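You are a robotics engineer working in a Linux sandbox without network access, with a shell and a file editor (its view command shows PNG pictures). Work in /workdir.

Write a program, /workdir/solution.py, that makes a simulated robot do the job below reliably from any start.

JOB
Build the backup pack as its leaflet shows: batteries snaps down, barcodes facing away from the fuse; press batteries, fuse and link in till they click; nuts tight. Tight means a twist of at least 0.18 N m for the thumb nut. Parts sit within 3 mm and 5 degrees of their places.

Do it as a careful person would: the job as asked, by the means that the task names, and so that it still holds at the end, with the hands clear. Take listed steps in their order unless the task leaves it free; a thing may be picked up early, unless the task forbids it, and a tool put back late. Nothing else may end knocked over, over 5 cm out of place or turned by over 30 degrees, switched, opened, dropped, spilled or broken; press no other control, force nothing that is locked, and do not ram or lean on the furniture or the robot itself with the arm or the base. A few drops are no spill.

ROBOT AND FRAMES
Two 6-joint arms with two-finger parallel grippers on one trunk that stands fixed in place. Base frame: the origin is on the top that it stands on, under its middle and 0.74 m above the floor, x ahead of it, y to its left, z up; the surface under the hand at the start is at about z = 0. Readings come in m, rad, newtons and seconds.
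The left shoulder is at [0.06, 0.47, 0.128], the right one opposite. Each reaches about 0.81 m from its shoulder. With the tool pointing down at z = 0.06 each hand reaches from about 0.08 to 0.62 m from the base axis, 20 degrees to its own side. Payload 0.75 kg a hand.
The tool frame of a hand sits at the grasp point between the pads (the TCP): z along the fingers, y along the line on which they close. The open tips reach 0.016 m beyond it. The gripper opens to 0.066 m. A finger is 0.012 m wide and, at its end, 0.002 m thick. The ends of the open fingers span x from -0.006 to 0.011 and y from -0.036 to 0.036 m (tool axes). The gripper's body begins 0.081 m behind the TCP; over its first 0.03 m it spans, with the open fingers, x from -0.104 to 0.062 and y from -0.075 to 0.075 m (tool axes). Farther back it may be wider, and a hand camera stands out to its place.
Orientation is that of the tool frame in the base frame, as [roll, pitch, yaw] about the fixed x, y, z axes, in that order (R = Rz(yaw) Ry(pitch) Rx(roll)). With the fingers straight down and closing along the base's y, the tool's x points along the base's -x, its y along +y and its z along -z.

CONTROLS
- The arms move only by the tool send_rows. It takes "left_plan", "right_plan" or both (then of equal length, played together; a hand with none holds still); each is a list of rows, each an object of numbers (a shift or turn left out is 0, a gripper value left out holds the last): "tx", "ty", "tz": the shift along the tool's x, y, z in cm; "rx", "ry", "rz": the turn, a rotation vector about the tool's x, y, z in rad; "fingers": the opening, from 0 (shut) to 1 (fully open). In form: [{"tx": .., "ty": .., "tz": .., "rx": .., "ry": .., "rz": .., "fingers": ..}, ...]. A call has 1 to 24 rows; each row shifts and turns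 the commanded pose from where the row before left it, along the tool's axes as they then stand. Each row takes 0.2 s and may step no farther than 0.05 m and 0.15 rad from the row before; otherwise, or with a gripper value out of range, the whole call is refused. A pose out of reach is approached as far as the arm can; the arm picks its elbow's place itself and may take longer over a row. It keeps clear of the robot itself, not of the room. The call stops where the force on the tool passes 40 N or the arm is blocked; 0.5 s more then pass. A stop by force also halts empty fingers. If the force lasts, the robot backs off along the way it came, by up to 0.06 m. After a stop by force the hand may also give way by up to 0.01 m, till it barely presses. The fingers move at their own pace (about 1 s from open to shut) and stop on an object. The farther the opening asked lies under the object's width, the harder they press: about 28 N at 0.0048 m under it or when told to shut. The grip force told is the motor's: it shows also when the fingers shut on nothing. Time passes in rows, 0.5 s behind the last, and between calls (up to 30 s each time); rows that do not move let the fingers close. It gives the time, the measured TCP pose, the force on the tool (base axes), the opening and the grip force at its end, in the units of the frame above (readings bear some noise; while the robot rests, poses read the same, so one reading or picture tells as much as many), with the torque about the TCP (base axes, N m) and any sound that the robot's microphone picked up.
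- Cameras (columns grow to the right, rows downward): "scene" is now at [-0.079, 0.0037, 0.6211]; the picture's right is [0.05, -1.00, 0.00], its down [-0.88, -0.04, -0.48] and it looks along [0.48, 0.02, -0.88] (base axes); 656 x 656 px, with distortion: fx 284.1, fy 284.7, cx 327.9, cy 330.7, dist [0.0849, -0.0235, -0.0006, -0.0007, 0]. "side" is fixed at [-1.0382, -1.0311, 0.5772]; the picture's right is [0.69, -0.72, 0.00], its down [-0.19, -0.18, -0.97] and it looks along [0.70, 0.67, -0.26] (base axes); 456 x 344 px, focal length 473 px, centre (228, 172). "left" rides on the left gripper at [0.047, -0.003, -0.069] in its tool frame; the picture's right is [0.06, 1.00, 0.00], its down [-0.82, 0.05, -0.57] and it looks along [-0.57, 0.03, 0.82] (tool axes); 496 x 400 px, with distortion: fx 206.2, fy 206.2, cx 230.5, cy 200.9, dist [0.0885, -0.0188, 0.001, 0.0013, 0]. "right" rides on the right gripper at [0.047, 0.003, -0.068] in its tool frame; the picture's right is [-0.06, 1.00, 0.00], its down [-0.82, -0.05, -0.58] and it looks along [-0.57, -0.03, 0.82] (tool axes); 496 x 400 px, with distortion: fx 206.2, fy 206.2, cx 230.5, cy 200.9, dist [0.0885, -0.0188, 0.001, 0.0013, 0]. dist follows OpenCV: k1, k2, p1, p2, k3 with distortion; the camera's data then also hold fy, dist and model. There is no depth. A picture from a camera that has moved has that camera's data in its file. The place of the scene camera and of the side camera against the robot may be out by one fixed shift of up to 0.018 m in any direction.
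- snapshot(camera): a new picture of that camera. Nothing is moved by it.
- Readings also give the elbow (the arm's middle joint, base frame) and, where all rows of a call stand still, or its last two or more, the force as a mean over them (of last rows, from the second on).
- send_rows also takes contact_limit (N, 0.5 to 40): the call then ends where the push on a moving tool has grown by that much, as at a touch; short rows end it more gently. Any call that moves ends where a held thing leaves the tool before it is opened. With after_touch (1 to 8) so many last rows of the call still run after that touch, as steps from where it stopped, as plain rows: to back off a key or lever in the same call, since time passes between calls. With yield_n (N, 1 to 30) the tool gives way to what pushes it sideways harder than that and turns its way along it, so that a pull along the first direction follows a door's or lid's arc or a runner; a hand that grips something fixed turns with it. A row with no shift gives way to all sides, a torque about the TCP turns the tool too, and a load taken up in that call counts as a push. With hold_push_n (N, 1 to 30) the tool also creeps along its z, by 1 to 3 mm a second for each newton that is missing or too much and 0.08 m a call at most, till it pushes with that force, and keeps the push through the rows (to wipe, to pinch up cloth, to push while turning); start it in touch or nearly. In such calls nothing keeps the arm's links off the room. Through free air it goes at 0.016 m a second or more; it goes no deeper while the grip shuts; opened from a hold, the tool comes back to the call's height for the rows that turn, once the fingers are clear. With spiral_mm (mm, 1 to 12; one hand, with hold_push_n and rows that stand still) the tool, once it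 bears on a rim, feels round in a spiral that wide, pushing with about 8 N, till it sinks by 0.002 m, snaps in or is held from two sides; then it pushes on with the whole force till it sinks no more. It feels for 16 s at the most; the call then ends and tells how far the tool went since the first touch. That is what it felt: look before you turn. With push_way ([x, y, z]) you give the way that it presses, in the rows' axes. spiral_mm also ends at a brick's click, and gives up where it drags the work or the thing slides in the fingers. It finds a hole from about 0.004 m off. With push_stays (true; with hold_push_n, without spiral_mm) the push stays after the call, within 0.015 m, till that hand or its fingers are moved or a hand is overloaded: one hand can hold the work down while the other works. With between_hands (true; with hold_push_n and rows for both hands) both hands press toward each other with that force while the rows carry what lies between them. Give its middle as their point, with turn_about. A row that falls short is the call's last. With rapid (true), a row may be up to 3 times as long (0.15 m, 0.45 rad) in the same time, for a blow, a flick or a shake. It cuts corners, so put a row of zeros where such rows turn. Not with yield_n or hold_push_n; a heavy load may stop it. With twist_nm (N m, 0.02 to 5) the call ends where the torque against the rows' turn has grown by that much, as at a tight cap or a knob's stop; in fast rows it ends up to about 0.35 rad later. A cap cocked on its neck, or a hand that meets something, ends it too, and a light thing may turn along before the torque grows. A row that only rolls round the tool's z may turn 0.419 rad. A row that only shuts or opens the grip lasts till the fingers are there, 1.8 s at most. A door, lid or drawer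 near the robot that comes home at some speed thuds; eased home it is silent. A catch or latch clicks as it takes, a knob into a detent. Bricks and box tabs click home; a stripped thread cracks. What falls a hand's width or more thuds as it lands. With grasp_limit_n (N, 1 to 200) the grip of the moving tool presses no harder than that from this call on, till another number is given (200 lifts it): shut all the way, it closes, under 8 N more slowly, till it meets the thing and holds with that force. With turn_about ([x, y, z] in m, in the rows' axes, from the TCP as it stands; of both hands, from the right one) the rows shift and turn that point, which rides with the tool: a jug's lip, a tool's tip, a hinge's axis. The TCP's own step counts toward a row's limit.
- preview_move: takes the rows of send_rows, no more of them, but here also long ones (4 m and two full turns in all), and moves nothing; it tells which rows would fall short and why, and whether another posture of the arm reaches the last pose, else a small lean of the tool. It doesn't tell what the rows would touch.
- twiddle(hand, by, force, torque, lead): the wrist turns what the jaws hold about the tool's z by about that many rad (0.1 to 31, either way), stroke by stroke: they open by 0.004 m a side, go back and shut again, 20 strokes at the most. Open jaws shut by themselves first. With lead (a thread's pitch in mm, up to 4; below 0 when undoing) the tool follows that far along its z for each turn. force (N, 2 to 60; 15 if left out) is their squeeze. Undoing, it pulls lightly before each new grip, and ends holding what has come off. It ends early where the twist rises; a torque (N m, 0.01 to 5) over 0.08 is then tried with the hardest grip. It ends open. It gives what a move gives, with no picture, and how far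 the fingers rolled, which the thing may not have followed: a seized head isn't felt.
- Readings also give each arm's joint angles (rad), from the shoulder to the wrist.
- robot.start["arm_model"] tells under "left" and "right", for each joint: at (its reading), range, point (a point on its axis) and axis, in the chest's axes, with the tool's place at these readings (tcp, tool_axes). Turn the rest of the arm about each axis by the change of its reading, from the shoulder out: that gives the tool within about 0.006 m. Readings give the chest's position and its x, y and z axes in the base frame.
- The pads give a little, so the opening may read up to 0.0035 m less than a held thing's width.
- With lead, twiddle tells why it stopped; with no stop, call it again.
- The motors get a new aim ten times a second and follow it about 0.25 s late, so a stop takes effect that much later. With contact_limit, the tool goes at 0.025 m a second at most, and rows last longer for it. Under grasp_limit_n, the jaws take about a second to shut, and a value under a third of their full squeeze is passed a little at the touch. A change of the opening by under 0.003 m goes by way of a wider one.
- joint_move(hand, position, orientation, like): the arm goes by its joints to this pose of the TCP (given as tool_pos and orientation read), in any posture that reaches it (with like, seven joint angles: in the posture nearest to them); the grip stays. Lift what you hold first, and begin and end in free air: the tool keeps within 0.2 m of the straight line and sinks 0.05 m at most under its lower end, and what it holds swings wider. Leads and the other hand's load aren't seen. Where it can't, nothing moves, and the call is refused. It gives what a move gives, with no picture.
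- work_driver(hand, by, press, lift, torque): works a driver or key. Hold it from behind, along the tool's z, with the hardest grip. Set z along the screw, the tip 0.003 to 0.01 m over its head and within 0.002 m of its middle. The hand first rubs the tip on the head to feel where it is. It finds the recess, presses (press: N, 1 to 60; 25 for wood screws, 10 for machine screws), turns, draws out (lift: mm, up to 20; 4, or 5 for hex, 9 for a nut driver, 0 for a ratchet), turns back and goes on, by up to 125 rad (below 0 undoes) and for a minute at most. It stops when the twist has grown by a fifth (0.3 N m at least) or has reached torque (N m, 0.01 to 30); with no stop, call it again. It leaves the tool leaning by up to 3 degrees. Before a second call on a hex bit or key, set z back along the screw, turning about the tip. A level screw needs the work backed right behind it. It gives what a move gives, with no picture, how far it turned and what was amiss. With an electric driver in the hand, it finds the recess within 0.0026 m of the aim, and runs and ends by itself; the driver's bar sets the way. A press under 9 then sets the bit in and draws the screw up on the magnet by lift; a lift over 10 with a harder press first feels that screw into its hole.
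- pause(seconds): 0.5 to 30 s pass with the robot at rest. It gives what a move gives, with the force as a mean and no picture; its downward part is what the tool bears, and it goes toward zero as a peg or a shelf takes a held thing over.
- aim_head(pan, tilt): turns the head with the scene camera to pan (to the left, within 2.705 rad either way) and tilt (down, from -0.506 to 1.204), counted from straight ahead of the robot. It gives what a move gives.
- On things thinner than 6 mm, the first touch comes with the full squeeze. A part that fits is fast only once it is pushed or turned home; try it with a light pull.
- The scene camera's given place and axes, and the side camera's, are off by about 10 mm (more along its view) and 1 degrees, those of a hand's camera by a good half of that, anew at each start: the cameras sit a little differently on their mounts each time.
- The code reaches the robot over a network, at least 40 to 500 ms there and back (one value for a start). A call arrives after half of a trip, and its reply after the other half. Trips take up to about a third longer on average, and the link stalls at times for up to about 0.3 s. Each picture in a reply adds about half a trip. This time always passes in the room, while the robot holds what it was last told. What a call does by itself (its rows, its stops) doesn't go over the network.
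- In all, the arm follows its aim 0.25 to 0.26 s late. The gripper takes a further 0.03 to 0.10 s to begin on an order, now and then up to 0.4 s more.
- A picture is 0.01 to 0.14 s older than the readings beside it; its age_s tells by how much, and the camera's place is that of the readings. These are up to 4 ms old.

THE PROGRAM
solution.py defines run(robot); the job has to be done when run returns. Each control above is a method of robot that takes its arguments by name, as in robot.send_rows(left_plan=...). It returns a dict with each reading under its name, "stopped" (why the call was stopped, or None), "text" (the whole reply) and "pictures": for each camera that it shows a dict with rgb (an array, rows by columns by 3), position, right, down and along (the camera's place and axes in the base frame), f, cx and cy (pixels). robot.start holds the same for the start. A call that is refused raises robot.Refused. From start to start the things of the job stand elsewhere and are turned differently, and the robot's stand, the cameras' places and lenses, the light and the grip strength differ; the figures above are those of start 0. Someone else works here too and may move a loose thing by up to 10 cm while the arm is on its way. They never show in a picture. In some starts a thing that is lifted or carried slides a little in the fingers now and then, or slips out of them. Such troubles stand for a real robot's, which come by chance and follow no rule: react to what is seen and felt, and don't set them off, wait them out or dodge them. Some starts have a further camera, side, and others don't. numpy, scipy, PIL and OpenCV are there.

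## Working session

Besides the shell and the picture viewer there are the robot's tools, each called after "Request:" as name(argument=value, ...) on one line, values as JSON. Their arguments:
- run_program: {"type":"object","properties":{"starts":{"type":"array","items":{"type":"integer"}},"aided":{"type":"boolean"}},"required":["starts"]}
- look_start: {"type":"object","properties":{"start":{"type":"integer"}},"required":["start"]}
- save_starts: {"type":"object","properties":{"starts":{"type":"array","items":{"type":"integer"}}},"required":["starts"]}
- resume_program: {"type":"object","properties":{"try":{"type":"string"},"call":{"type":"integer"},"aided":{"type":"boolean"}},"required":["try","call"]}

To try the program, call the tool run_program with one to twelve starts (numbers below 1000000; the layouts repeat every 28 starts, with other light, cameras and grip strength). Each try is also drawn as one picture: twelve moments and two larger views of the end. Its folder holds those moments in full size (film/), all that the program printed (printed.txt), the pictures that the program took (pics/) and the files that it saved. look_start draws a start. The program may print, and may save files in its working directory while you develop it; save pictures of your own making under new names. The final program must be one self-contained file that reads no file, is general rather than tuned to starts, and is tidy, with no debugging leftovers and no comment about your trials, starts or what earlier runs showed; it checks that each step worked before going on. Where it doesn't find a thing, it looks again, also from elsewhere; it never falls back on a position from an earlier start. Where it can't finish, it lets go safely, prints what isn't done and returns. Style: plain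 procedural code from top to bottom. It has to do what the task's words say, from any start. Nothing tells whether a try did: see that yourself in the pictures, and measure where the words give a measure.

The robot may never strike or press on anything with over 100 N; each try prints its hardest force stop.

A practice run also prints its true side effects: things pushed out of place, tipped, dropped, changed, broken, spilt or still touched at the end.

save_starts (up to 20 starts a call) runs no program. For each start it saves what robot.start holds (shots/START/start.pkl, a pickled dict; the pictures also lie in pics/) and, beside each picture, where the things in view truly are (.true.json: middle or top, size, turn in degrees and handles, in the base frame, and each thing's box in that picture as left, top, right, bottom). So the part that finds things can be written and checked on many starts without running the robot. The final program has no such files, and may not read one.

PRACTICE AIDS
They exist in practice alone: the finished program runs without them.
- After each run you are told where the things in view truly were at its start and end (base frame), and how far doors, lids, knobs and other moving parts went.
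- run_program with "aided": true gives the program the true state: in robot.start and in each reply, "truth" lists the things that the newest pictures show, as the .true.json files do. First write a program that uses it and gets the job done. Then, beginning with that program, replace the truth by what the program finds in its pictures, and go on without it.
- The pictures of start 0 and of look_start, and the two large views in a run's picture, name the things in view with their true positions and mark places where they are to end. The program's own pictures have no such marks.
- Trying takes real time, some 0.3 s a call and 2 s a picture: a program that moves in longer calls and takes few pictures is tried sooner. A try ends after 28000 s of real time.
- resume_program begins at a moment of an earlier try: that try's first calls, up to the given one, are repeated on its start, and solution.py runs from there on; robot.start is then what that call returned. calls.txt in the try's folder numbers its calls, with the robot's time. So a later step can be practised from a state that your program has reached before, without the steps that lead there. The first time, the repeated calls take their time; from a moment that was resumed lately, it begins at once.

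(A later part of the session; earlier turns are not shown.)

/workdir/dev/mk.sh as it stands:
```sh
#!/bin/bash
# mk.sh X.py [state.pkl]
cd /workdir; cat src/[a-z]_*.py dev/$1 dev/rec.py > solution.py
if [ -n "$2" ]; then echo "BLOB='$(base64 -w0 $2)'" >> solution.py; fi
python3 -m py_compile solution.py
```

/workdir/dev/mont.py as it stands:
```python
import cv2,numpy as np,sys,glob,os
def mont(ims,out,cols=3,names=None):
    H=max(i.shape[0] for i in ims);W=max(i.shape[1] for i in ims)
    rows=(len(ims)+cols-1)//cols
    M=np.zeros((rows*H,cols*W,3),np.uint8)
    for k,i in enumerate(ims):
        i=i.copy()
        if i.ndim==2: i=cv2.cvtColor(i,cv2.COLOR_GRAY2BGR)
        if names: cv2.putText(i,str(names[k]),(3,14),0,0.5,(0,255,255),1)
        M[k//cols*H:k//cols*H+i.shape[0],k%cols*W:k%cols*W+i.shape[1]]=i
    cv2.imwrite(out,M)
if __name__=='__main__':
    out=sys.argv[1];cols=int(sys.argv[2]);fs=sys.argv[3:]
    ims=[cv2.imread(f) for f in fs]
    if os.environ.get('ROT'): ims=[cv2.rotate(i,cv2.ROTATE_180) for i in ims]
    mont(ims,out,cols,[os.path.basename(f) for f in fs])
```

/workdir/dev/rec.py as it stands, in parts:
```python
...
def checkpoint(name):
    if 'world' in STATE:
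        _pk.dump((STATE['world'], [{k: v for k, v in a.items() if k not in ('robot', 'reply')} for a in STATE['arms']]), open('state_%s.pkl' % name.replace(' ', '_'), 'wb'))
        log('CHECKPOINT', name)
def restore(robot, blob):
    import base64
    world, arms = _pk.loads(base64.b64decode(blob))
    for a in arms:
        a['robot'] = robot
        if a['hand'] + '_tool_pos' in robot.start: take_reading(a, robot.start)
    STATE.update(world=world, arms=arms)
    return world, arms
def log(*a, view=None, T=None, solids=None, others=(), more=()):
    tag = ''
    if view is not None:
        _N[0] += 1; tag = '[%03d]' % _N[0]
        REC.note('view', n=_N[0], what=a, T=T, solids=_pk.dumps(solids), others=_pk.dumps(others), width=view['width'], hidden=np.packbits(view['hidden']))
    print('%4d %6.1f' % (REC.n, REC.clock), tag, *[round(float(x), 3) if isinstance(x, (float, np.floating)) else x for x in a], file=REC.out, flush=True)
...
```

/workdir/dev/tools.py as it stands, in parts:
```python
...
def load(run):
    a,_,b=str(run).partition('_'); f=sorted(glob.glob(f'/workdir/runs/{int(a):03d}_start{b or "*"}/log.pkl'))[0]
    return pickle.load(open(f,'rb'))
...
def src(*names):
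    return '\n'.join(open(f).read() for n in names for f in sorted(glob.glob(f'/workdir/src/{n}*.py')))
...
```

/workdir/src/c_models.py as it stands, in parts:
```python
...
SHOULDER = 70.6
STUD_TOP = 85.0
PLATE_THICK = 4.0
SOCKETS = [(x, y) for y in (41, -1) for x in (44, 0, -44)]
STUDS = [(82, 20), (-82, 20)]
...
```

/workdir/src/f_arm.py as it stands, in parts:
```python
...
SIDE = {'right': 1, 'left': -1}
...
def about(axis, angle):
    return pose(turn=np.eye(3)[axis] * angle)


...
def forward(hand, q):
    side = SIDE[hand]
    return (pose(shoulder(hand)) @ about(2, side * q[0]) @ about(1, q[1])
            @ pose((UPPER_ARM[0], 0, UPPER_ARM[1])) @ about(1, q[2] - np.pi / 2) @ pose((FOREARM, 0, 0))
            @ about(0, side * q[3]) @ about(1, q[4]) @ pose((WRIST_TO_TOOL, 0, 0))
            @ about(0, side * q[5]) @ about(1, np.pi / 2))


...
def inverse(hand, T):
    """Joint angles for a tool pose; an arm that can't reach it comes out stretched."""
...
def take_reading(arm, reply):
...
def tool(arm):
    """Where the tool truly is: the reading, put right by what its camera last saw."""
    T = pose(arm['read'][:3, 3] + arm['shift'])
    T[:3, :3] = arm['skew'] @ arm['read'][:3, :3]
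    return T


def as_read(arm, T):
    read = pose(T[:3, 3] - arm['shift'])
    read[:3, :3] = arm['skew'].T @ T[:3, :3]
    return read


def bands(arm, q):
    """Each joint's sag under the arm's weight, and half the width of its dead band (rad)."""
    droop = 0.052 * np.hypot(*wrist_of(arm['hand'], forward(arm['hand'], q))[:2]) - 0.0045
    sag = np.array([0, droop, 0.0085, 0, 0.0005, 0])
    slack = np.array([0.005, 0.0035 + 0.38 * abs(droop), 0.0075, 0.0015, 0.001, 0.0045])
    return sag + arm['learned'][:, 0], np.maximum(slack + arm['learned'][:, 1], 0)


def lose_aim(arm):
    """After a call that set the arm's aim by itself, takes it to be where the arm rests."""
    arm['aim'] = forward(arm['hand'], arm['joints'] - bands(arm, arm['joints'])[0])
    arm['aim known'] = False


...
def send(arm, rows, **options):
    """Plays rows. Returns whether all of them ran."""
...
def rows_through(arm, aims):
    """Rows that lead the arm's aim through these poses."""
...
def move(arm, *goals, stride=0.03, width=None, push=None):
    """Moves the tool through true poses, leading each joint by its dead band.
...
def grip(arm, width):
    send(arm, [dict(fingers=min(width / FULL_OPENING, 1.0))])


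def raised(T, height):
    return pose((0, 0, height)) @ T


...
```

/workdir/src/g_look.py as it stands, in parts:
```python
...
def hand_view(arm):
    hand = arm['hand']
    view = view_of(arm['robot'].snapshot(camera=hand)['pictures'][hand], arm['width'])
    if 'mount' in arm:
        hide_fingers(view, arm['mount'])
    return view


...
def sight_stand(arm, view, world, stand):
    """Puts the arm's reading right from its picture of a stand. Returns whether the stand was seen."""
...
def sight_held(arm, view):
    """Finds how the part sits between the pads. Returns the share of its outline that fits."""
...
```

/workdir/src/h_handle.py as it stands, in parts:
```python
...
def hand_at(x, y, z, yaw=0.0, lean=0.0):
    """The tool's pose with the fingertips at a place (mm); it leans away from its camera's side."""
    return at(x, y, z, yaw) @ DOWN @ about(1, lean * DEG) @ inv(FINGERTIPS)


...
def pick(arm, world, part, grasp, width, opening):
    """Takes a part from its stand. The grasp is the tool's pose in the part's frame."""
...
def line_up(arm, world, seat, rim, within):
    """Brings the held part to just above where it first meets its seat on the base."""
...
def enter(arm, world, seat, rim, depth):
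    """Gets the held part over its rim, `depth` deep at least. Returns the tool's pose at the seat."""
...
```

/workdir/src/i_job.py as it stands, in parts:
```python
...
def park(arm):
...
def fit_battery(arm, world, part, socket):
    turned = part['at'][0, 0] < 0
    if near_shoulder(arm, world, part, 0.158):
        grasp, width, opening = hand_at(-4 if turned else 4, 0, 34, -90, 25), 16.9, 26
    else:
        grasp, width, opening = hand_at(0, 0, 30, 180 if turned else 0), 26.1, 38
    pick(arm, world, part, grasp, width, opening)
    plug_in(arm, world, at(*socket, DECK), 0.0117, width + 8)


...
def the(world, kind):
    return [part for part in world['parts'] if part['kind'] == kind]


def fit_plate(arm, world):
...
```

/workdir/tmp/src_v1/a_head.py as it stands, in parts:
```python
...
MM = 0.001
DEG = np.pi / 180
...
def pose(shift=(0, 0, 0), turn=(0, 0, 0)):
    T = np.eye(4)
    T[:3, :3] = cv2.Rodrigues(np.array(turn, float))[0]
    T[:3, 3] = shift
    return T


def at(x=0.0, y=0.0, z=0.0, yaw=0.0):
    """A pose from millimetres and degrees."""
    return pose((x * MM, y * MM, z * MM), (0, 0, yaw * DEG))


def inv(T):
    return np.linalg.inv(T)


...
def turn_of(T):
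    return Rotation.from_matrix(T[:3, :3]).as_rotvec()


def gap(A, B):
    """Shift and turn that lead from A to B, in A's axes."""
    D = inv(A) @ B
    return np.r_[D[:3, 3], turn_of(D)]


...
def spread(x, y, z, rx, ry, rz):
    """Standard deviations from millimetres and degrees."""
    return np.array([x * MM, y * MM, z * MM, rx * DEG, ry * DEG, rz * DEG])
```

View /workdir/tmp/m.png

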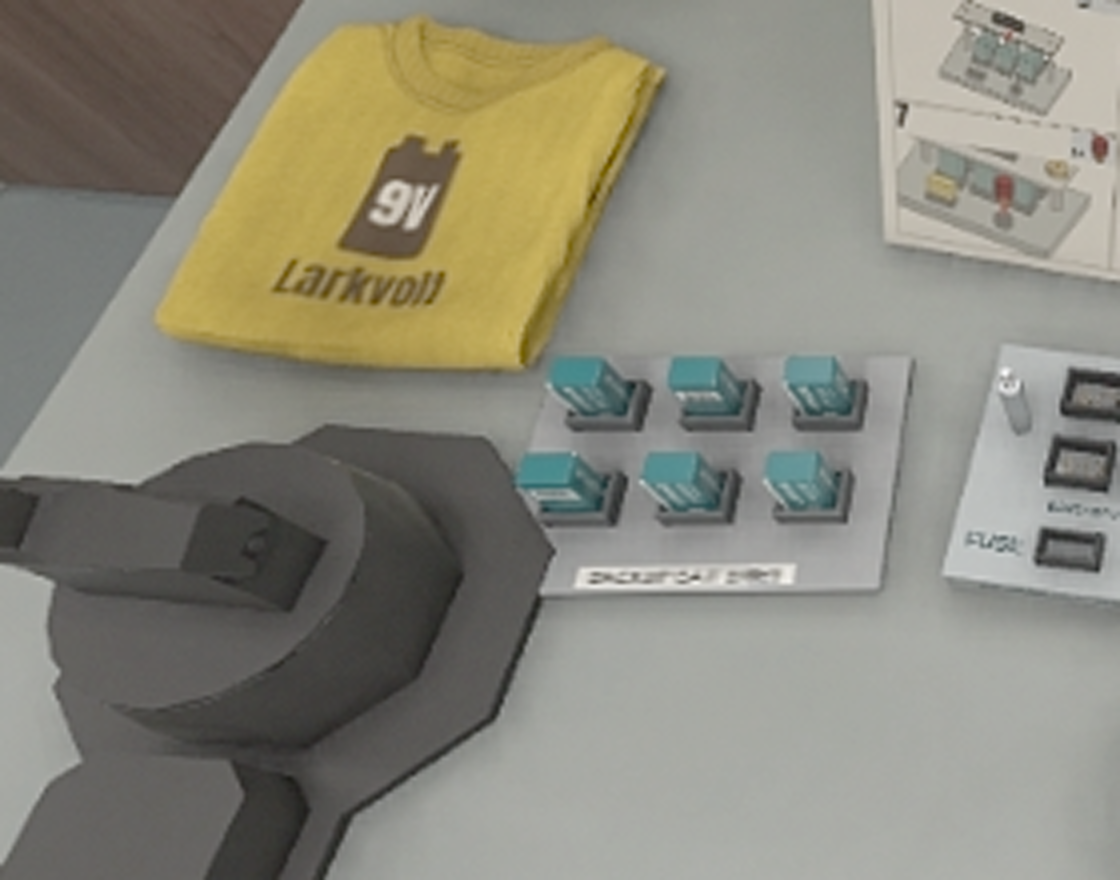

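```bash
cd /workdir; cat > dev/e1.py <<'E'
import sys,json; sys.path.insert(0,'/workdir/dev')
from tools import *
from scipy.optimize import least_squares
exec(src('a','b','c','d','e','f'))
run=sys.argv[1]; s=int(run.split('_')[1]); L=load(run)
tr={}
def things(r):
    t=r.get('truth') or []
    if isinstance(t,dict): t=t.get('things',[])
    return t
for n,kw,r in L:
    for t in things(r): tr.setdefault(t['name'],t)
print(tr['battery board'])
def P(name):
    t=tr[name]; m=t.get('middle') or t.get('middle_m'); return pose((m[0],m[1],0),(0,0,(t.get('turn_deg',t.get('turn')))*DEG))
world,arms=pickle.load(open(glob.glob(f'/workdir/runs/{int(run.split("_")[0]):03d}_start{s}/state_ready.pkl')[0],'rb'))
W={'battery board':P('battery board'),'base':P('backup pack base')}
for k in W: print(k,'world err',(world[k]-W[k])[:2,3]*1000)
arm=arms[0]; data=[]
for n,kw,r in L[1:]:
    if 'left_tool_pos' in r: take_reading(arm,r)
    if n=='note' and kw['kind']=='view' and kw['what'][0]=='sight':
        true=W[kw['what'][1]]@inv(kw['T'])@inv(arm['mount']); data.append((arm['joints'].copy(),true))
        print(kw['n'],kw['what'][1][:5],arm['joints'].round(2),((true-arm['read'])[:3,3]*1000).round(1),(turn_of(true@inv(arm['read']))/DEG).round(1))
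def res(x): return np.concatenate([gap(forward('left',q+x[:6])@pose(x[6:9]),T)*[1e3,1e3,1e3,100,100,100] for q,T in data]+[x[:6]*10,x[6:9]*200])
o=least_squares(res,np.zeros(9)); print(o.x[:6]/DEG,o.x[6:]*1000,o.fun[:-9].reshape(-1,6).std(0))
E
python3 dev/e1.py 15_11; python3 dev/e1.py 15_4 | tail -1;  python3 dev/e1.py 13_20 | tail -1
```

```text
{'name': 'battery board', 'centre': [0.155, 0.303, 0.011], 'size': [0.2, 0.14, 0.022], 'yaw': -85.0, 'tilt': 0, 'foot_top_z': [0.0, 0.022]}
{'name': 'battery board', 'centre': [0.161, 0.286, 0.011], 'size': [0.2, 0.14, 0.022], 'yaw': -88.0, 'tilt': 0, 'foot_top_z': [0.0, 0.022]}
{'name': 'battery board', 'centre': [0.157, 0.308, 0.011], 'size': [0.2, 0.14, 0.022], 'yaw': -92.0, 'tilt': 0, 'foot_top_z': [0.0, 0.022]}Traceback (most recent call last):
  File "/workdir/dev/e1.py", line 17, in <module>
    W={'battery board':P('battery board'),'base':P('backup pack base')}
                       ~^^^^^^^^^^^^^^^^^
  File "/workdir/dev/e1.py", line 15, in P
    t=tr[name]; m=t.get('middle') or t.get('middle_m'); return pose((m[0],m[1],0),(0,0,(t.get('turn_deg',t.get('turn')))*DEG))
                                                                     ~^^^
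TypeError: 'NoneType' object is not subscriptable
Traceback (most recent call last):
  File "/workdir/dev/e1.py", line 17, in <module>
    W={'battery board':P('battery board'),'base':P('backup pack base')}
                       ~^^^^^^^^^^^^^^^^^
  File "/workdir/dev/e1.py", line 15, in P
    t=tr[name]; m=t.get('middle') or t.get('middle_m'); return pose((m[0],m[1],0),(0,0,(t.get('turn_deg',t.get('turn')))*DEG))
                                                                     ~^^^
TypeError: 'NoneType' object is not subscriptable
Traceback (most recent call last):
  File "/workdir/dev/e1.py", line 17, in <module>
    W={'battery board':P('battery board'),'base':P('backup pack base')}
                       ~^^^^^^^^^^^^^^^^^
  File "/workdir/dev/e1.py", line 15, in P
    t=tr[name]; m=t.get('middle') or t.get('middle_m'); return pose((m[0],m[1],0),(0,0,(t.get('turn_deg',t.get('turn')))*DEG))
                                                                     ~^^^
TypeError: 'NoneType' object is not subscriptable
```

```bash
cd /workdir; sed -i "s/t=tr\[name\]; m=.*/t=tr[name]; m=t['centre']; return pose((m[0],m[1],0),(0,0,t['yaw']*DEG))/; /^print(tr/d" dev/e1.py; python3 dev/e1.py 15_11; python3 dev/e1.py 15_4 | tail -1;  python3 dev/e1.py 13_20 | tail -1
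```

```text
battery board world err [10.198   5.6303]
base world err [ 7.8933 10.3732]
1 batte [ 0.83 -0.4   2.38  0.    1.16  0.92] [-3.4 -6.7 -1.5] [-2.  -0.8  2. ]
2 batte [ 0.87 -0.38  2.4  -0.02  1.16  0.93] [-3.9 -6.6 -2.1] [-2.1 -0.6  1.9]
6 batte [ 0.87 -0.36  2.41 -0.02  1.13  0.93] [-4.  -6.4 -2. ] [-2.1 -0.7  1.9]
9 base [ 1.22  0.33  1.52 -0.    1.33 -2.01] [-6.6 -7.2 -2.3] [-2.2 -1.2  2.2]
11 base [ 1.22  0.35  1.54 -0.01  1.28 -2.  ] [-7.  -6.8 -2.2] [-2.3 -1.8  2.2]
13 base [ 1.22  0.39  1.57  0.01  1.23 -2.02] [-6.3 -6.7 -2.3] [-2.3 -2.5  2.3]
14 batte [ 1.   -0.19  2.25 -0.01  1.12  1.06] [-4.8 -6.5 -2.2] [-2.1 -0.5  2. ]
17 base [1.15 0.23 1.67 0.03 1.3  1.05] [-6.5 -7.3 -1.8] [-2.  -1.   2.3]
19 base [1.16 0.24 1.72 0.02 1.23 1.05] [-6.  -6.9 -1.8] [-1.8 -1.   2.4]
21 base [1.16 0.28 1.74 0.02 1.17 1.05] [-5.5 -6.8 -1.9] [-1.9 -0.8  2.5]
22 batte [ 0.66 -0.54  2.53 -0.03  1.18  0.73] [-2.1 -6.5 -1.9] [-1.9 -1.1  1.9]
25 base [1.25 0.49 1.32 0.   1.37 1.16] [-6.3 -7.2 -2.3] [-2.2 -0.7  2.1]
27 base [1.24 0.53 1.34 0.01 1.33 1.15] [-5.7 -6.9 -2.7] [-2.3 -0.5  2.2]
28 batte [ 1.11 -0.49  2.44  0.    1.23  1.16] [-5.7 -7.4 -2.2] [-2.  -0.4  1.9]
32 batte [ 1.11 -0.46  2.49 -0.01  1.15  1.16] [-5.8 -7.  -1.9] [-2.1 -0.2  1.8]
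35 base [ 1.3   0.31  1.59 -0.    1.28  1.21] [-6.4 -7.3 -2.7] [-2.1 -0.2  2.2]
37 base [1.3  0.35 1.64 0.01 1.2  1.2 ] [-6.  -7.  -2.6] [-2.  -0.1  2.3]
38 batte [ 1.2  -0.26  2.31 -0.01  1.12  1.25] [-6.4 -7.4 -2.4] [-2.2 -0.1  1.9]
41 base [ 1.27  0.18  1.79 -0.01  1.2   1.19] [-6.2 -6.8 -3.5] [-2.  -0.1  2.4]
43 base [1.26 0.23 1.83 0.01 1.13 1.16] [-5.8 -6.7 -2.3] [-1.9 -0.1  2.4]
44 batte [ 0.27 -1.01  2.74  0.38  1.31  1.81] [ 1.9 -4.4 -0.4] [-1.6 -1.   2.5]
46 batte [ 0.3  -1.02  2.78  0.4   1.27  1.81] [ 2.  -4.9 -0.2] [-1.4 -1.3  2.5]
[ 0.755  -0.1212  1.042   0.8151 -2.8768  2.5029] [ 0.9821 -0.0158 -2.2361] [1.4038 0.8276 0.5025 0.3092 1.4027 0.4573]
[-1.3993 -0.3507 -1.3394  1.1873  4.0295 -5.4496] [-1.3958  0.9087  7.8024] [1.8425 0.9468 0.2278 0.2693 0.5674 0.2613]
[ 1.763  -0.2073  1.29   -2.305  -3.4854  1.2984] [ 1.3432 -0.4378 -3.8664] [1.1359 0.7287 0.2596 0.2105 0.5958 0.1977]
```

```bash
cd /workdir; python3 - <<'E'
j=open('src/i_job.py').read()
j=j.replace("grasp, width, opening = hand_at(-4 if turned else 4, 0, 34, -90, 25), 16.9, 26","grasp, width, opening = hand_at(-4, 0, 34, -90, -25) if turned else hand_at(4, 0, 34, -90, 25), 16.9, 26")
j+='''

def fit_nut(arm, world, nut, stud):
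    seat = at(*stud, SHOULDER + PLATE_THICK)
    goal = enter(arm, world, seat @ at(yaw=-90), (STUD_TOP - SHOULDER - PLATE_THICK) * MM, 0.001)
'''
open('src/i_job.py','w').write(j)
E
cat > dev/x8.py <<'E'

def run(robot):
    world,arms=restore(robot,BLOB); L,R=arms
    b=[p for p in the(world,'battery') if p['on']!='base'][0]
    fit_battery(L,world,b,SOCKETS[3]); park(L); checkpoint('batteries')
    fit_plate(R,world); checkpoint('plate')
E
ls runs/015_start11; grep CHECK runs/015_start11/log.txt
```

```text
calls.txt
film
film.png
log.pkl
log.txt
pics
printed.txt
solution.py
state_battery0.pkl
state_battery1.pkl
state_battery2.pkl
state_battery3.pkl
state_battery4.pkl
state_ready.pkl
  12   17.1  CHECKPOINT ready
  35   69.8  CHECKPOINT battery1
  55  104.3  CHECKPOINT battery0
  73  150.2  CHECKPOINT battery2
  93  182.2  CHECKPOINT battery4
 108  206.2  CHECKPOINT battery3
```

```bash
cd /workdir; dev/mk.sh x8.py runs/015_start11/state_battery3.pkl
```

```text
(no output)
```

Request:
resume_program(try="015_start11", call=108, aided=true)

```text
start 11: the program ran to its end; ended at 275 s after 40 calls; force stops 0; side effects: none; picture: runs/016_start11/film.png
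truly, at the start (base frame, m): backup pack base middle [0.165, 0.055, 0.043], turned -93.0 degrees; clamp plate middle [0.172, -0.235, 0.028], turned -90.0 degrees; backup battery middle [0.184, 0.366, 0.032], turned -85.0 degrees; backup battery middle [0.19, 0.306, 0.032], turned 95.0 degrees; backup battery middle [0.195, 0.247, 0.032], turned -85.0 degrees; backup battery middle [0.129, 0.361, 0.032], turned 95.0 degrees; backup battery middle [0.135, 0.301, 0.032], turned -85.0 degrees; backup battery middle [0.141, 0.242, 0.032], turned -85.0 degrees; thumb nut middle [0.107, -0.266, 0.016], turned 90.0 degrees; thumb nut middle [0.108, -0.313, 0.016], turned 90.0 degrees; fuse carrier middle [0.106, -0.166, 0.025], turned -90.0 degrees; link plug middle [0.107, -0.218, 0.027], turned 90.0 degrees; teal t-shirt middle [0.365, -0.481, 0.011], its own corners (two of the hem, then the upper outer ends) [[0.485, -0.457, 0.013], [0.483, -0.522, 0.009], [0.397, -0.551, 0.009], [0.398, -0.408, 0.011]], the middle of its top edge [0.49, -0.478, 0.008], 28% lying open; yellow t-shirt middle [0.315, 0.519, 0.011], its own corners (two of the hem, then the upper outer ends) [[0.435, 0.543, 0.013], [0.433, 0.478, 0.009], [0.347, 0.449, 0.009], [0.348, 0.592, 0.011]], the middle of its top edge [0.44, 0.522, 0.008], 27% lying open; box leaflet middle [0.621, -0.412, 0.133], turned -90.0 degrees; battery board middle [0.155, 0.303, 0.011], turned -85.0 degrees
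truly, at the end (base frame, m): backup pack base middle [0.165, 0.055, 0.043], turned -93.0 degrees; clamp plate middle [0.185, 0.054, 0.082], turned -92.0 degrees; backup battery middle [0.204, 0.01, 0.045], turned -93.0 degrees; backup battery middle [0.207, 0.053, 0.045], turned -93.0 degrees; backup battery middle [0.209, 0.097, 0.045], turned -93.0 degrees; backup battery middle [0.162, 0.012, 0.045], turned -93.0 degrees; backup battery middle [0.164, 0.055, 0.045], turned -93.0 degrees; backup battery middle [0.167, 0.1, 0.045], turned -93.0 degrees; thumb nut middle [0.107, -0.266, 0.016], turned 90.0 degrees; thumb nut middle [0.108, -0.313, 0.016], turned 90.0 degrees; fuse carrier middle [0.106, -0.166, 0.025], turned -90.0 degrees; link plug middle [0.107, -0.218, 0.027], turned 90.0 degrees; battery board middle [0.155, 0.304, 0.011], turned -85.0 degrees; backup pack leaflet middle [0.387, 0.027, 0.133], turned -96.0 degrees; yellow t-shirt middle [0.315, 0.519, 0.011], its own corners (two of the hem, then the upper outer ends) [[0.435, 0.543, 0.013], [0.433, 0.478, 0.009], [0.347, 0.449, 0.009], [0.348, 0.592, 0.011]], the middle of its top edge [0.44, 0.522, 0.008], 27% lying open; clamp board middle [0.139, -0.236, 0.009], turned -90.0 degrees
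```

```bash
cd /workdir; cat runs/016_start11/log.txt | cut -c1-220; tail -3 runs/016_start11/calls.txt
```

```text
   2  210.7 [001] sight battery board 0.871 169 [ 0.85 -0.58  3.15 -0.73  0.15  0.35]
   2  210.7 [002] part battery 0.977 43 [-0.02  0.17  0.01  0.17  0.02  0.14]
   4  212.7 [003] sight battery board 0.862 194 [-0.21 -0.24 -0.53 -0.07  0.08  0.02]
   4  212.7 [004] part battery 0.98 48 [0.01 0.17 0.02 0.12 0.02 0.26]
   5  214.8  settle [-0.04  0.06  0.86  0.01  0.07 -0.33]
   6  216.5  at grasp [ 0.58  0.17 -0.64 -0.04  0.18  0.23] [ 0.  -0.7  1. ]
   7  217.8  gripped 16.2 [ 0.54 -0.05 -0.29  0.06  0.07 -0.13] [-0.3 -0.7  3.8]
  11  227.9 [005] held battery 0.816 31 [ 0.39  0.05  0.25  0.01  0.18 -0.  ]
  11  227.9 [006] sight base 0.925 297 [ 0.08 -0.8  -2.4   0.62 -0.05  0.06]
  13  230.4 [007] held battery 0.718 28 [-0.13 -0.08  0.16  0.    0.03  0.  ]
  13  230.4 [008] sight base 0.907 323 [ 1.26  0.62  0.18  0.09 -0.19 -0.15]
  14  232.6  settle [ 1.37 -0.74  0.85  0.12  0.3   0.18]
  15  234.5  entered [-0.28 -1.09  7.47 -0.19 -0.1  -0.11] [-1.4  1.6  4.3]
  16  236.8   > send_rows None ['heard: snap']
  16  236.8  pressed 13 [ 1.   -0.89 -1.52 -0.3  -0.21  0.07] [-0.5  2.8 11.7] snap
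  17  236.8 [009] held battery 0.333 13 [-0.19 -0.02 -0.04  0.   -0.06  0.01]
  17  236.8 [010] sight base 0.869 377 [ 0.42 -1.17 -0.55 -0.18 -0.03 -0.26]
  17  236.8  SEATED battery [44. -1.] [ 0.6   0.41 -1.   -0.12 -0.18  0.33]
  21  245.9  CHECKPOINT batteries
  23  248.6 [011] sight parts board 0.927 290 [ 14.4  -21.78   2.84  -3.54   2.66  -1.57]
  23  248.6 [012] part plate 0.923 288 [-0.09  0.01 -0.03 -0.12  0.15  0.02]
  25  251.0 [013] sight parts board 0.717 261 [-1.8   1.46  2.5  -0.4   0.02 -0.58]
  25  251.0 [014] part plate 0.875 252 [ 0.    0.21 -0.06 -0.47  0.01  0.25]
  26  253.0  settle [ 0.09 -0.46 -0.15  0.01 -0.05  0.11]
  27  254.7  at grasp [-0.51  0.24 -0.16  0.3   0.01  0.06] [-0.4  0.2  1.1]
  28  256.4  gripped 59.5 [-0.32  0.64  0.55  0.25  0.07 -0.05] [0.6 0.3 7.2]
  29  258.1  CHECKPOINT plate picked
  31  262.1 [015] held plate 0.899 268 [-2.    0.38  1.82 -0.81 -1.99  0.47]
  31  262.1 [016] sight base 0.89 235 [ 17.6  -11.03   2.63  -0.96  -0.87   3.99]
  33  264.6 [017] held plate 0.923 277 [ 0.02  0.16  0.07 -0.06 -0.17  0.04]
  33  264.6 [018] sight base 0.925 186 [-0.97  0.68  1.    0.12  0.32 -0.62]
  34  266.5  settle [0.44 0.64 0.66 0.08 0.32 0.05]
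  35  268.4  entered [-0.49  0.46  7.05 -0.16  0.01  0.18] [ 1.6  5.4 -0.5]
  36  270.3  down [-0.65  0.71 -0.35 -0.04  0.12  0.24] [-0.3 -1.7  3. ]
  40  274.5 [019] sight base 0.923 346 [ 0.43 -1.28  0.76 -0.26 -0.11  0.39]
  40  274.5 [020] part plate 0.951 196 [ 0.13  0.14  0.12 -0.46  0.04  0.7 ]
  40  274.5  CHECKPOINT plate
146 272.9 s send_rows
147 274.5 s send_rows
148 274.8 s snapshot
```

```bash
cd /workdir; S=1.5 python3 dev/ov.py 16_11 11+12 13+14 17+18 19+20
```

```text
(no output)
```

View /workdir/tmp/m.png

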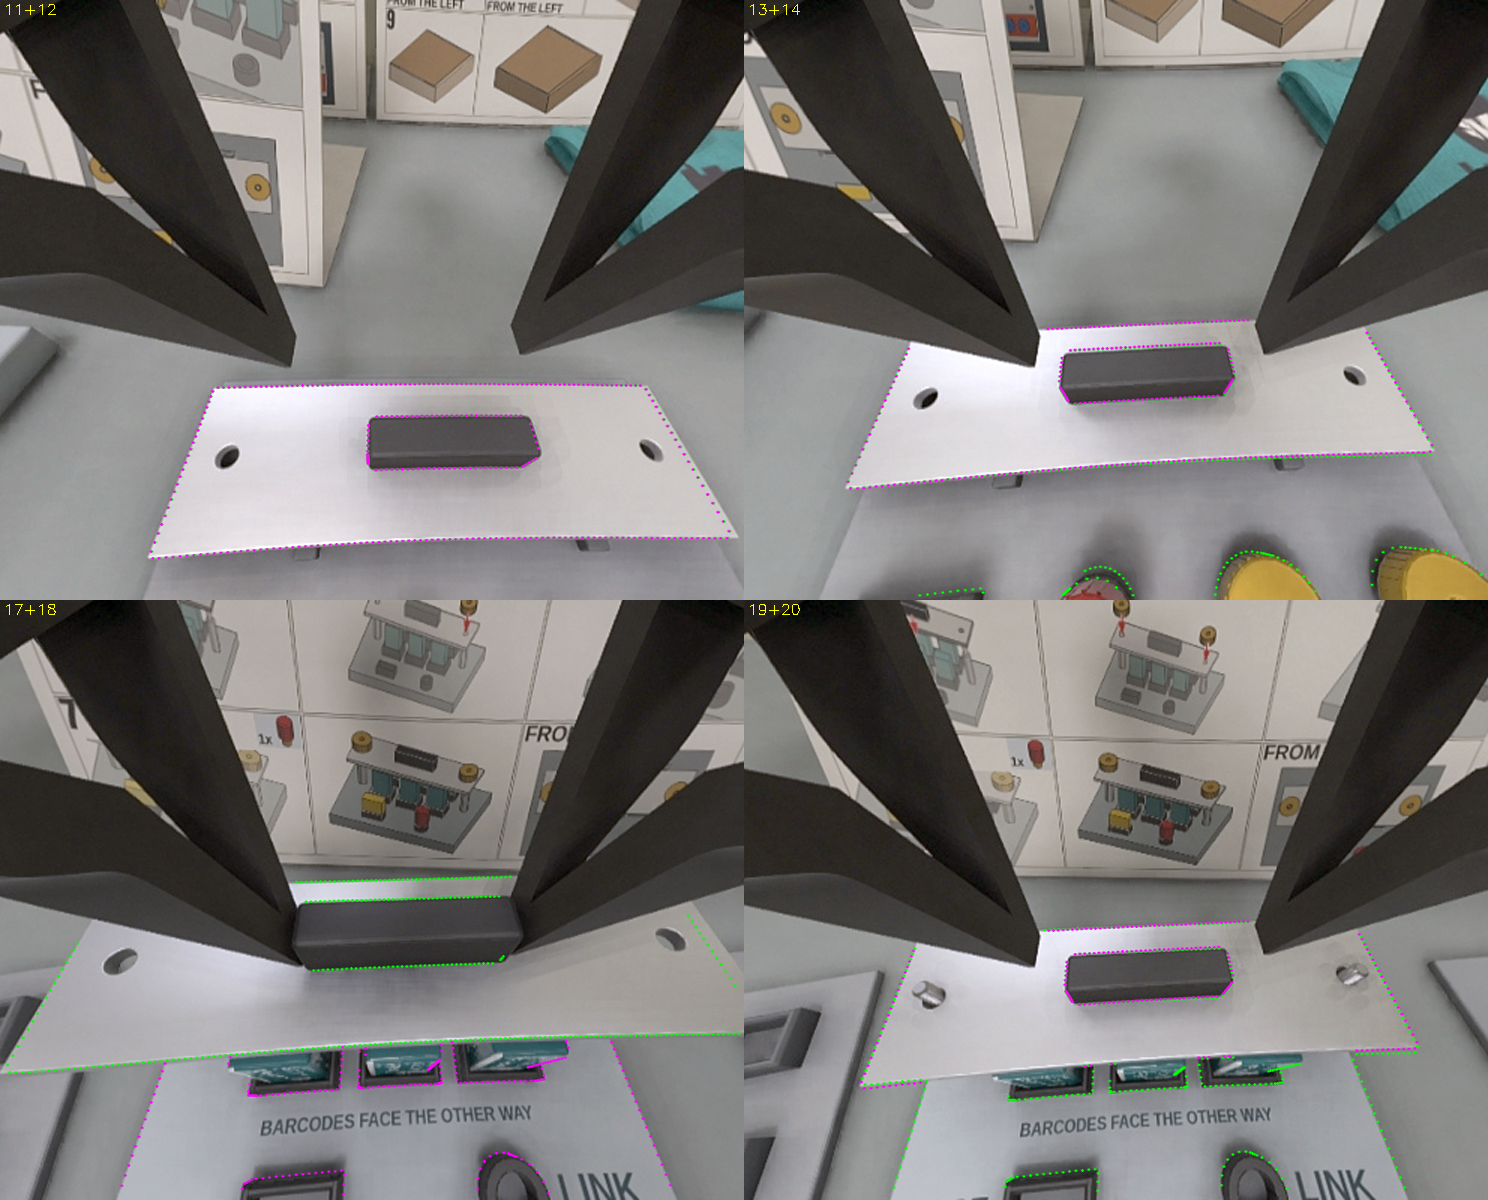

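```bash
cd /workdir; cat > dev/x9.py <<'E'

def run(robot):
    world,arms=restore(robot,BLOB); L,R=arms
    inner,outer=the(world,'nut')
    pick(R,world,inner,hand_at(0,0,3.5,90)@at(3,0,0),27,36)
    checkpoint('nut picked')
    seat=at(*STUDS[0],SHOULDER+PLATE_THICK,-90)
    def show(tag): log(tag,gap(world['base'] @ seat, tool(R) @ inner['at']) / spread(1, 1, 1, 1, 1, 1), R['force'],R['width'])
    rim=(STUD_TOP-SHOULDER-PLATE_THICK)*MM
    goal=line_up(R,world,seat,rim,0.001)
    checkpoint('nut over')
    move(R,raised(goal,rim-0.004),stride=0.003,push=1); show('down')
    v=hand_view(R); sight_held(R,v); sight_stand(R,v,world,'base'); show('seen')
    checkpoint('nut down')
    for by in (3,10,31,31):
        r=robot.twiddle(hand='right',by=by,force=15,torque=0.25,lead=1.0); take_reading(R,r); lose_aim(R); show('twiddled')
        log([t for t in r.get('truth',[]) if 'nut' in t['name']])
        v=hand_view(R); sight_stand(R,v,world,'base'); show('seen')
        log([t for t in robot.log[-2][2].get('truth',[]) if 'nut' in t['name']])
E
dev/mk.sh x9.py runs/016_start11/state_plate.pkl
```

```text
(no output)
```

Request:
resume_program(try="016_start11", call=148, aided=true)

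```text
start 11: the program ran to its end; ended at 501 s after 23 calls; force stops 0; side effects: pack plate is still touched; pack nut is still touched; picture: runs/017_start11/film.png
truly, at the start (base frame, m): backup pack base middle [0.165, 0.055, 0.043], turned -93.0 degrees; clamp plate middle [0.172, -0.235, 0.028], turned -90.0 degrees; backup battery middle [0.184, 0.366, 0.032], turned -85.0 degrees; backup battery middle [0.19, 0.306, 0.032], turned 95.0 degrees; backup battery middle [0.195, 0.247, 0.032], turned -85.0 degrees; backup battery middle [0.129, 0.361, 0.032], turned 95.0 degrees; backup battery middle [0.135, 0.301, 0.032], turned -85.0 degrees; backup battery middle [0.141, 0.242, 0.032], turned -85.0 degrees; thumb nut middle [0.107, -0.266, 0.016], turned 90.0 degrees; thumb nut middle [0.108, -0.313, 0.016], turned 90.0 degrees; fuse carrier middle [0.106, -0.166, 0.025], turned -90.0 degrees; link plug middle [0.107, -0.218, 0.027], turned 90.0 degrees; teal t-shirt middle [0.365, -0.481, 0.011], its own corners (two of the hem, then the upper outer ends) [[0.485, -0.457, 0.013], [0.483, -0.522, 0.009], [0.397, -0.551, 0.009], [0.398, -0.408, 0.011]], the middle of its top edge [0.49, -0.478, 0.008], 28% lying open; yellow t-shirt middle [0.315, 0.519, 0.011], its own corners (two of the hem, then the upper outer ends) [[0.435, 0.543, 0.013], [0.433, 0.478, 0.009], [0.347, 0.449, 0.009], [0.348, 0.592, 0.011]], the middle of its top edge [0.44, 0.522, 0.008], 27% lying open; box leaflet middle [0.621, -0.412, 0.133], turned -90.0 degrees; battery board middle [0.155, 0.303, 0.011], turned -85.0 degrees
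truly, at the end (base frame, m): backup pack base middle [0.165, 0.055, 0.043], turned -93.0 degrees; clamp plate middle [0.186, 0.054, 0.082], turned -92.0 degrees; backup battery middle [0.204, 0.01, 0.045], turned -93.0 degrees; backup battery middle [0.207, 0.053, 0.045], turned -93.0 degrees; backup battery middle [0.209, 0.097, 0.045], turned -93.0 degrees; backup battery middle [0.162, 0.012, 0.045], turned -93.0 degrees; backup battery middle [0.164, 0.055, 0.045], turned -93.0 degrees; backup battery middle [0.167, 0.099, 0.045], turned -93.0 degrees; thumb nut middle [0.181, -0.027, 0.083], turned 162.0 degrees; thumb nut middle [0.108, -0.313, 0.016], turned 90.0 degrees; fuse carrier middle [0.106, -0.166, 0.025], turned -90.0 degrees; link plug middle [0.107, -0.218, 0.027], turned 90.0 degrees; battery board middle [0.155, 0.304, 0.011], turned -85.0 degrees; backup pack leaflet middle [0.387, 0.027, 0.133], turned -96.0 degrees; clamp board middle [0.139, -0.236, 0.009], turned -90.0 degrees; yellow t-shirt middle [0.315, 0.519, 0.011], its own corners (two of the hem, then the upper outer ends) [[0.435, 0.543, 0.013], [0.433, 0.478, 0.009], [0.347, 0.449, 0.009], [0.348, 0.592, 0.011]], the middle of its top edge [0.44, 0.522, 0.008], 27% lying open
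```

```bash
cd /workdir; cat runs/017_start11/log.txt | cut -c1-420;  S=1.1 C=3 python3 dev/ov.py 17_11 1+2 3+4 5+6 7+8 9 11
```

```text
   2  279.3 [001] sight parts board 0.906 192 [ 2.44 -3.84 -1.22 -0.38 -1.21  0.32]
   2  279.3 [002] part nut 0.683 41 [ 0.01  0.04  0.01  0.02  0.02 -0.08]
   4  281.4 [003] sight parts board 0.864 190 [ 0.65  0.89  0.11 -0.1   0.01 -0.41]
   4  281.4 [004] part nut 0.677 42 [ 0.04 -0.04  0.01 -0.05  0.03  0.17]
   5  283.4  settle [-0.23 -0.03 -0.13  0.19  0.11 -0.01]
   6  284.9  at grasp [-0.03 -0.83  0.17  0.19  0.12 -0.12] [-0.7  1.1  1.1]
   7  286.1  gripped 26.1 [-0.33 -0.93  0.37  0.13 -0.05 -0.14] [-0.9  0.3  8.6]
   8  287.8  CHECKPOINT nut picked
  10  292.3 [005] held nut 1.0 36 [-1.42 -0.22  2.52  0.04  0.01  0.03]
  10  292.3 [006] sight base 0.923 168 [-1.55  1.53 -1.27 -0.13  0.51 -1.7 ]
  12  294.3 [007] held nut 0.972 35 [-0.1  -0.04  0.08  0.01  0.14  0.01]
  12  294.3 [008] sight base 0.924 182 [-0.08  0.05  0.22  0.07  0.06 -0.01]
  13  296.8  settle [-0.81  0.38  1.51 -0.06 -0.05  0.34]
  13  296.8  CHECKPOINT nut over
  14  298.5  down [-1.8  -0.18  5.69  0.15  0.2   0.12] [1.1 0.3 7. ] 0.026
  15  298.5 [009] held nut 0.971 34 [-0.19 -0.02  0.18  0.01  0.13  0.01]
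  15  298.5 [010] sight base 0.929 145 [-0.33  0.84  0.58  0.02  0.13 -0.25]
  15  298.5  seen [-1.5  -0.1   5.1   0.28  0.05  0.36] [1.1 0.3 7. ] 0.026
  15  298.5  CHECKPOINT nut down
  16  314.8   > twiddle None ['fingers rolled: 3.002', 'strokes: 2']
  16  314.8  twiddled [ -0.61   0.55   5.42   0.56   0.3  -50.91] [ 0.1  0.5 -1.3] 0.042
  16  314.8  [{'name': 'thumb nut', 'centre': [0.181, -0.027, 0.088], 'size': [0.027, 0.027, 0.015], 'yaw': -167.0, 'tilt': 0, 'foot_top_z': [0.081, 0.096]}, {'name': 'thumb nut', 'centre': [0.108, -0.313, 0.016], 'size': [0.027, 0.027, 0.015], 'yaw': 90.0, 'tilt': 0, 'foot_top_z': [0.008, 0.023]}]
  17  314.8 [011] sight base 0.829 145 [-0.06 -1.48  0.77 -0.53  0.57  0.86]
  17  314.8  seen [ -0.12   0.14   5.65   0.86   1.04 -51.78] [ 0.1  0.5 -1.3] 0.042
  17  314.8  [{'name': 'thumb nut', 'centre': [0.181, -0.027, 0.088], 'size': [0.027, 0.027, 0.015], 'yaw': -167.0, 'tilt': 0, 'foot_top_z': [0.081, 0.096]}, {'name': 'thumb nut', 'centre': [0.108, -0.313, 0.016], 'size': [0.027, 0.027, 0.015], 'yaw': 90.0, 'tilt': 0, 'foot_top_z': [0.008, 0.023]}]
  18  388.3   > twiddle None ['fingers rolled: 10.001', 'strokes: 5']
  18  388.3  twiddled [   2.72   -2.84   -1.31   -2.15    0.87 -172.25] [ 0.3 -0.5  0.4] 0.066
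  18  388.3  [{'name': 'thumb nut', 'centre': [0.181, -0.027, 0.086], 'size': [0.027, 0.027, 0.015], 'yaw': -15.0, 'tilt': 0, 'foot_top_z': [0.079, 0.094]}, {'name': 'thumb nut', 'centre': [0.108, -0.313, 0.016], 'size': [0.027, 0.027, 0.015], 'yaw': 90.0, 'tilt': 0, 'foot_top_z': [0.008, 0.023]}]
  19  388.3 [012] sight base 0.703 196 [ 0.36  1.19 -1.41  1.52 -1.72 -1.13]
  19  388.3  seen [   0.4    -1.36   -2.77   -0.05   -1.88 -171.15] [ 0.3 -0.5  0.4] 0.066
  19  388.3  [{'name': 'thumb nut', 'centre': [0.181, -0.027, 0.086], 'size': [0.027, 0.027, 0.015], 'yaw': -15.0, 'tilt': 0, 'foot_top_z': [0.079, 0.094]}, {'name': 'thumb nut', 'centre': [0.108, -0.313, 0.016], 'size': [0.027, 0.027, 0.015], 'yaw': 90.0, 'tilt': 0, 'foot_top_z': [0.008, 0.023]}]
  20  451.1   > twiddle None ['fingers rolled: 15.533', 'strokes: 5']
  20  451.1  twiddled [ -1.46   1.56  -5.41  -0.84  -1.36 -70.42] [0.7 1.3 0.4] 0.066
  20  451.1  [{'name': 'thumb nut', 'centre': [0.181, -0.027, 0.084], 'size': [0.027, 0.027, 0.015], 'yaw': 175.0, 'tilt': 0, 'foot_top_z': [0.076, 0.091]}, {'name': 'thumb nut', 'centre': [0.108, -0.313, 0.016], 'size': [0.027, 0.027, 0.015], 'yaw': 90.0, 'tilt': 0, 'foot_top_z': [0.008, 0.023]}]
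  21  451.1 [013] sight base 0.85 159 [ 0.49 -0.23 -0.53 -0.58  0.32  0.09]
  21  451.1  seen [ -0.85   0.72  -4.19  -0.92  -0.65 -70.5 ] [0.7 1.3 0.4] 0.066
  21  451.1  [{'name': 'thumb nut', 'centre': [0.181, -0.027, 0.084], 'size': [0.027, 0.027, 0.015], 'yaw': 175.0, 'tilt': 0, 'foot_top_z': [0.076, 0.091]}, {'name': 'thumb nut', 'centre': [0.108, -0.313, 0.016], 'size': [0.027, 0.027, 0.015], 'yaw': 90.0, 'tilt': 0, 'foot_top_z': [0.008, 0.023]}]
  22  500.4   > twiddle the grip shut on nothing ['fingers rolled: 6.458', 'strokes: 3', 'stopped: the grip shut on nothing']
  22  500.4  twiddled [ 6.23 -3.76 -4.64 -0.9   0.73 96.96] [-2.1  2.5 -2.5] 0.039
  22  500.4  [{'name': 'thumb nut', 'centre': [0.181, -0.027, 0.083], 'size': [0.027, 0.027, 0.015], 'yaw': 162.0, 'tilt': 0, 'foot_top_z': [0.075, 0.09]}, {'name': 'thumb nut', 'centre': [0.108, -0.313, 0.016], 'size': [0.027, 0.027, 0.015], 'yaw': 90.0, 'tilt': 0, 'foot_top_z': [0.008, 0.023]}]
  23  500.4 [014] sight base 0.799 263 [-3.58  0.55 -0.4  -0.63 -0.6   0.49]
  23  500.4  seen [ 8.25  0.65 -4.96 -0.81  1.71 96.48] [-2.1  2.5 -2.5] 0.039
  23  500.4  [{'name': 'thumb nut', 'centre': [0.181, -0.027, 0.083], 'size': [0.027, 0.027, 0.015], 'yaw': 162.0, 'tilt': 0, 'foot_top_z': [0.075, 0.09]}, {'name': 'thumb nut', 'centre': [0.108, -0.313, 0.016], 'size': [0.027, 0.027, 0.015], 'yaw': 90.0, 'tilt': 0, 'foot_top_z': [0.008, 0.023]}]
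```

View /workdir/tmp/m.png

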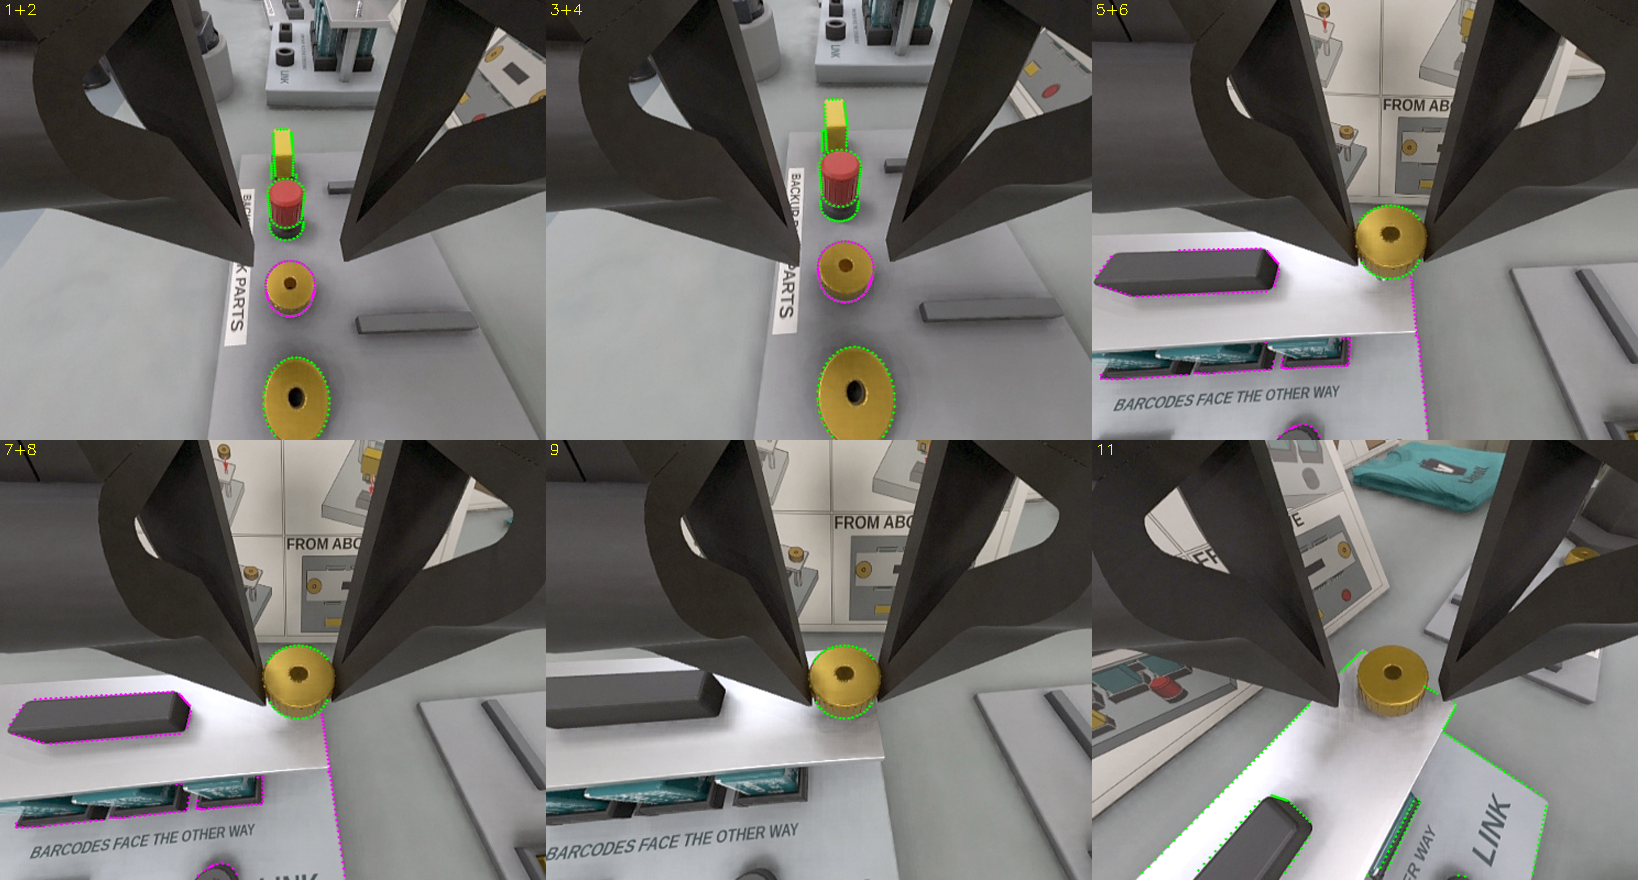

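```bash
cd /workdir; cat > dev/x10.py <<'E'

def roll_to(arm, angle, step=0.41, **options):
    turn = angle - SIDE[arm['hand']] * inverse(arm['hand'], arm['aim'])[5]
    count = int(abs(turn) / step) + 1
    arm['aim'] = arm['aim'] @ about(2, turn)
    return send(arm, [dict(rz=turn / count)] * count, **options)

def rest_at(arm, T, **row):
    hand=arm['hand']
    q = inverse(hand, as_read(arm, T)); q -= bands(arm, q)[0]; q[5] = inverse(hand, arm['aim'])[5]
    rows = rows_through(arm, [forward(hand, q)])
    return send(arm, rows)

def run(robot):
    world,arms=restore(robot,BLOB); L,R=arms
    inner,outer=the(world,'nut')
    seat=at(*STUDS[0],SHOULDER+PLATE_THICK,-90)
    G=tool(R)
    def show(tag):
        r=R['reply']; n=[t for t in r.get('truth',[]) if 'nut' in t['name'] and t['centre'][2]>0.05]
        log(tag,(tool(R)-G)[:3,3]*1000,'q6 %.2f'%R['joints'][5], R['force'],r['right_moment'],R['width']*1000,r['right_grasp_force'],[(t['centre'],t['yaw']) for t in n])
    r=robot.preview_move(right_plan=[dict(rz=0.3)]*10); log({k:v for k,v in r.items() if k!='truth'})
    rest_at(R,G); show('rest')
    send(R,[dict(fingers=0)],grasp_limit_n=10); show('limit')
    sunk=0
    for k in range(12):
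        q=R['joints'][5]
        done=roll_to(R,2.85,twist_nm=0.12); show('turned')
        sunk+=(R['joints'][5]-q)/2/np.pi*MM
        if not done: break
        grip(R,0.036); rest_at(R,raised(G,-sunk)); roll_to(R,-2.85); show('back')
        grip(R,0); show('shut')
    checkpoint('snug')
    grip(R,0.036); show('open'); rest_at(R,raised(G,-sunk)); roll_to(R,0); show('back')
    send(R,[dict(fingers=0)],grasp_limit_n=200); show('shut')
    for k in range(25):
        roll_to(R,inverse('right',R['aim'])[5]+0.05); show('inch')
E
dev/mk.sh x10.py runs/017_start11/state_nut_down.pkl; sed -n 160,165p runs/017_start11/calls.txt
```

```text
160 294.8 s snapshot
161 296.8 s send_rows
162 298.5 s send_rows
163 298.9 s snapshot
164 314.8 s twiddle
165 315.1 s snapshot
```

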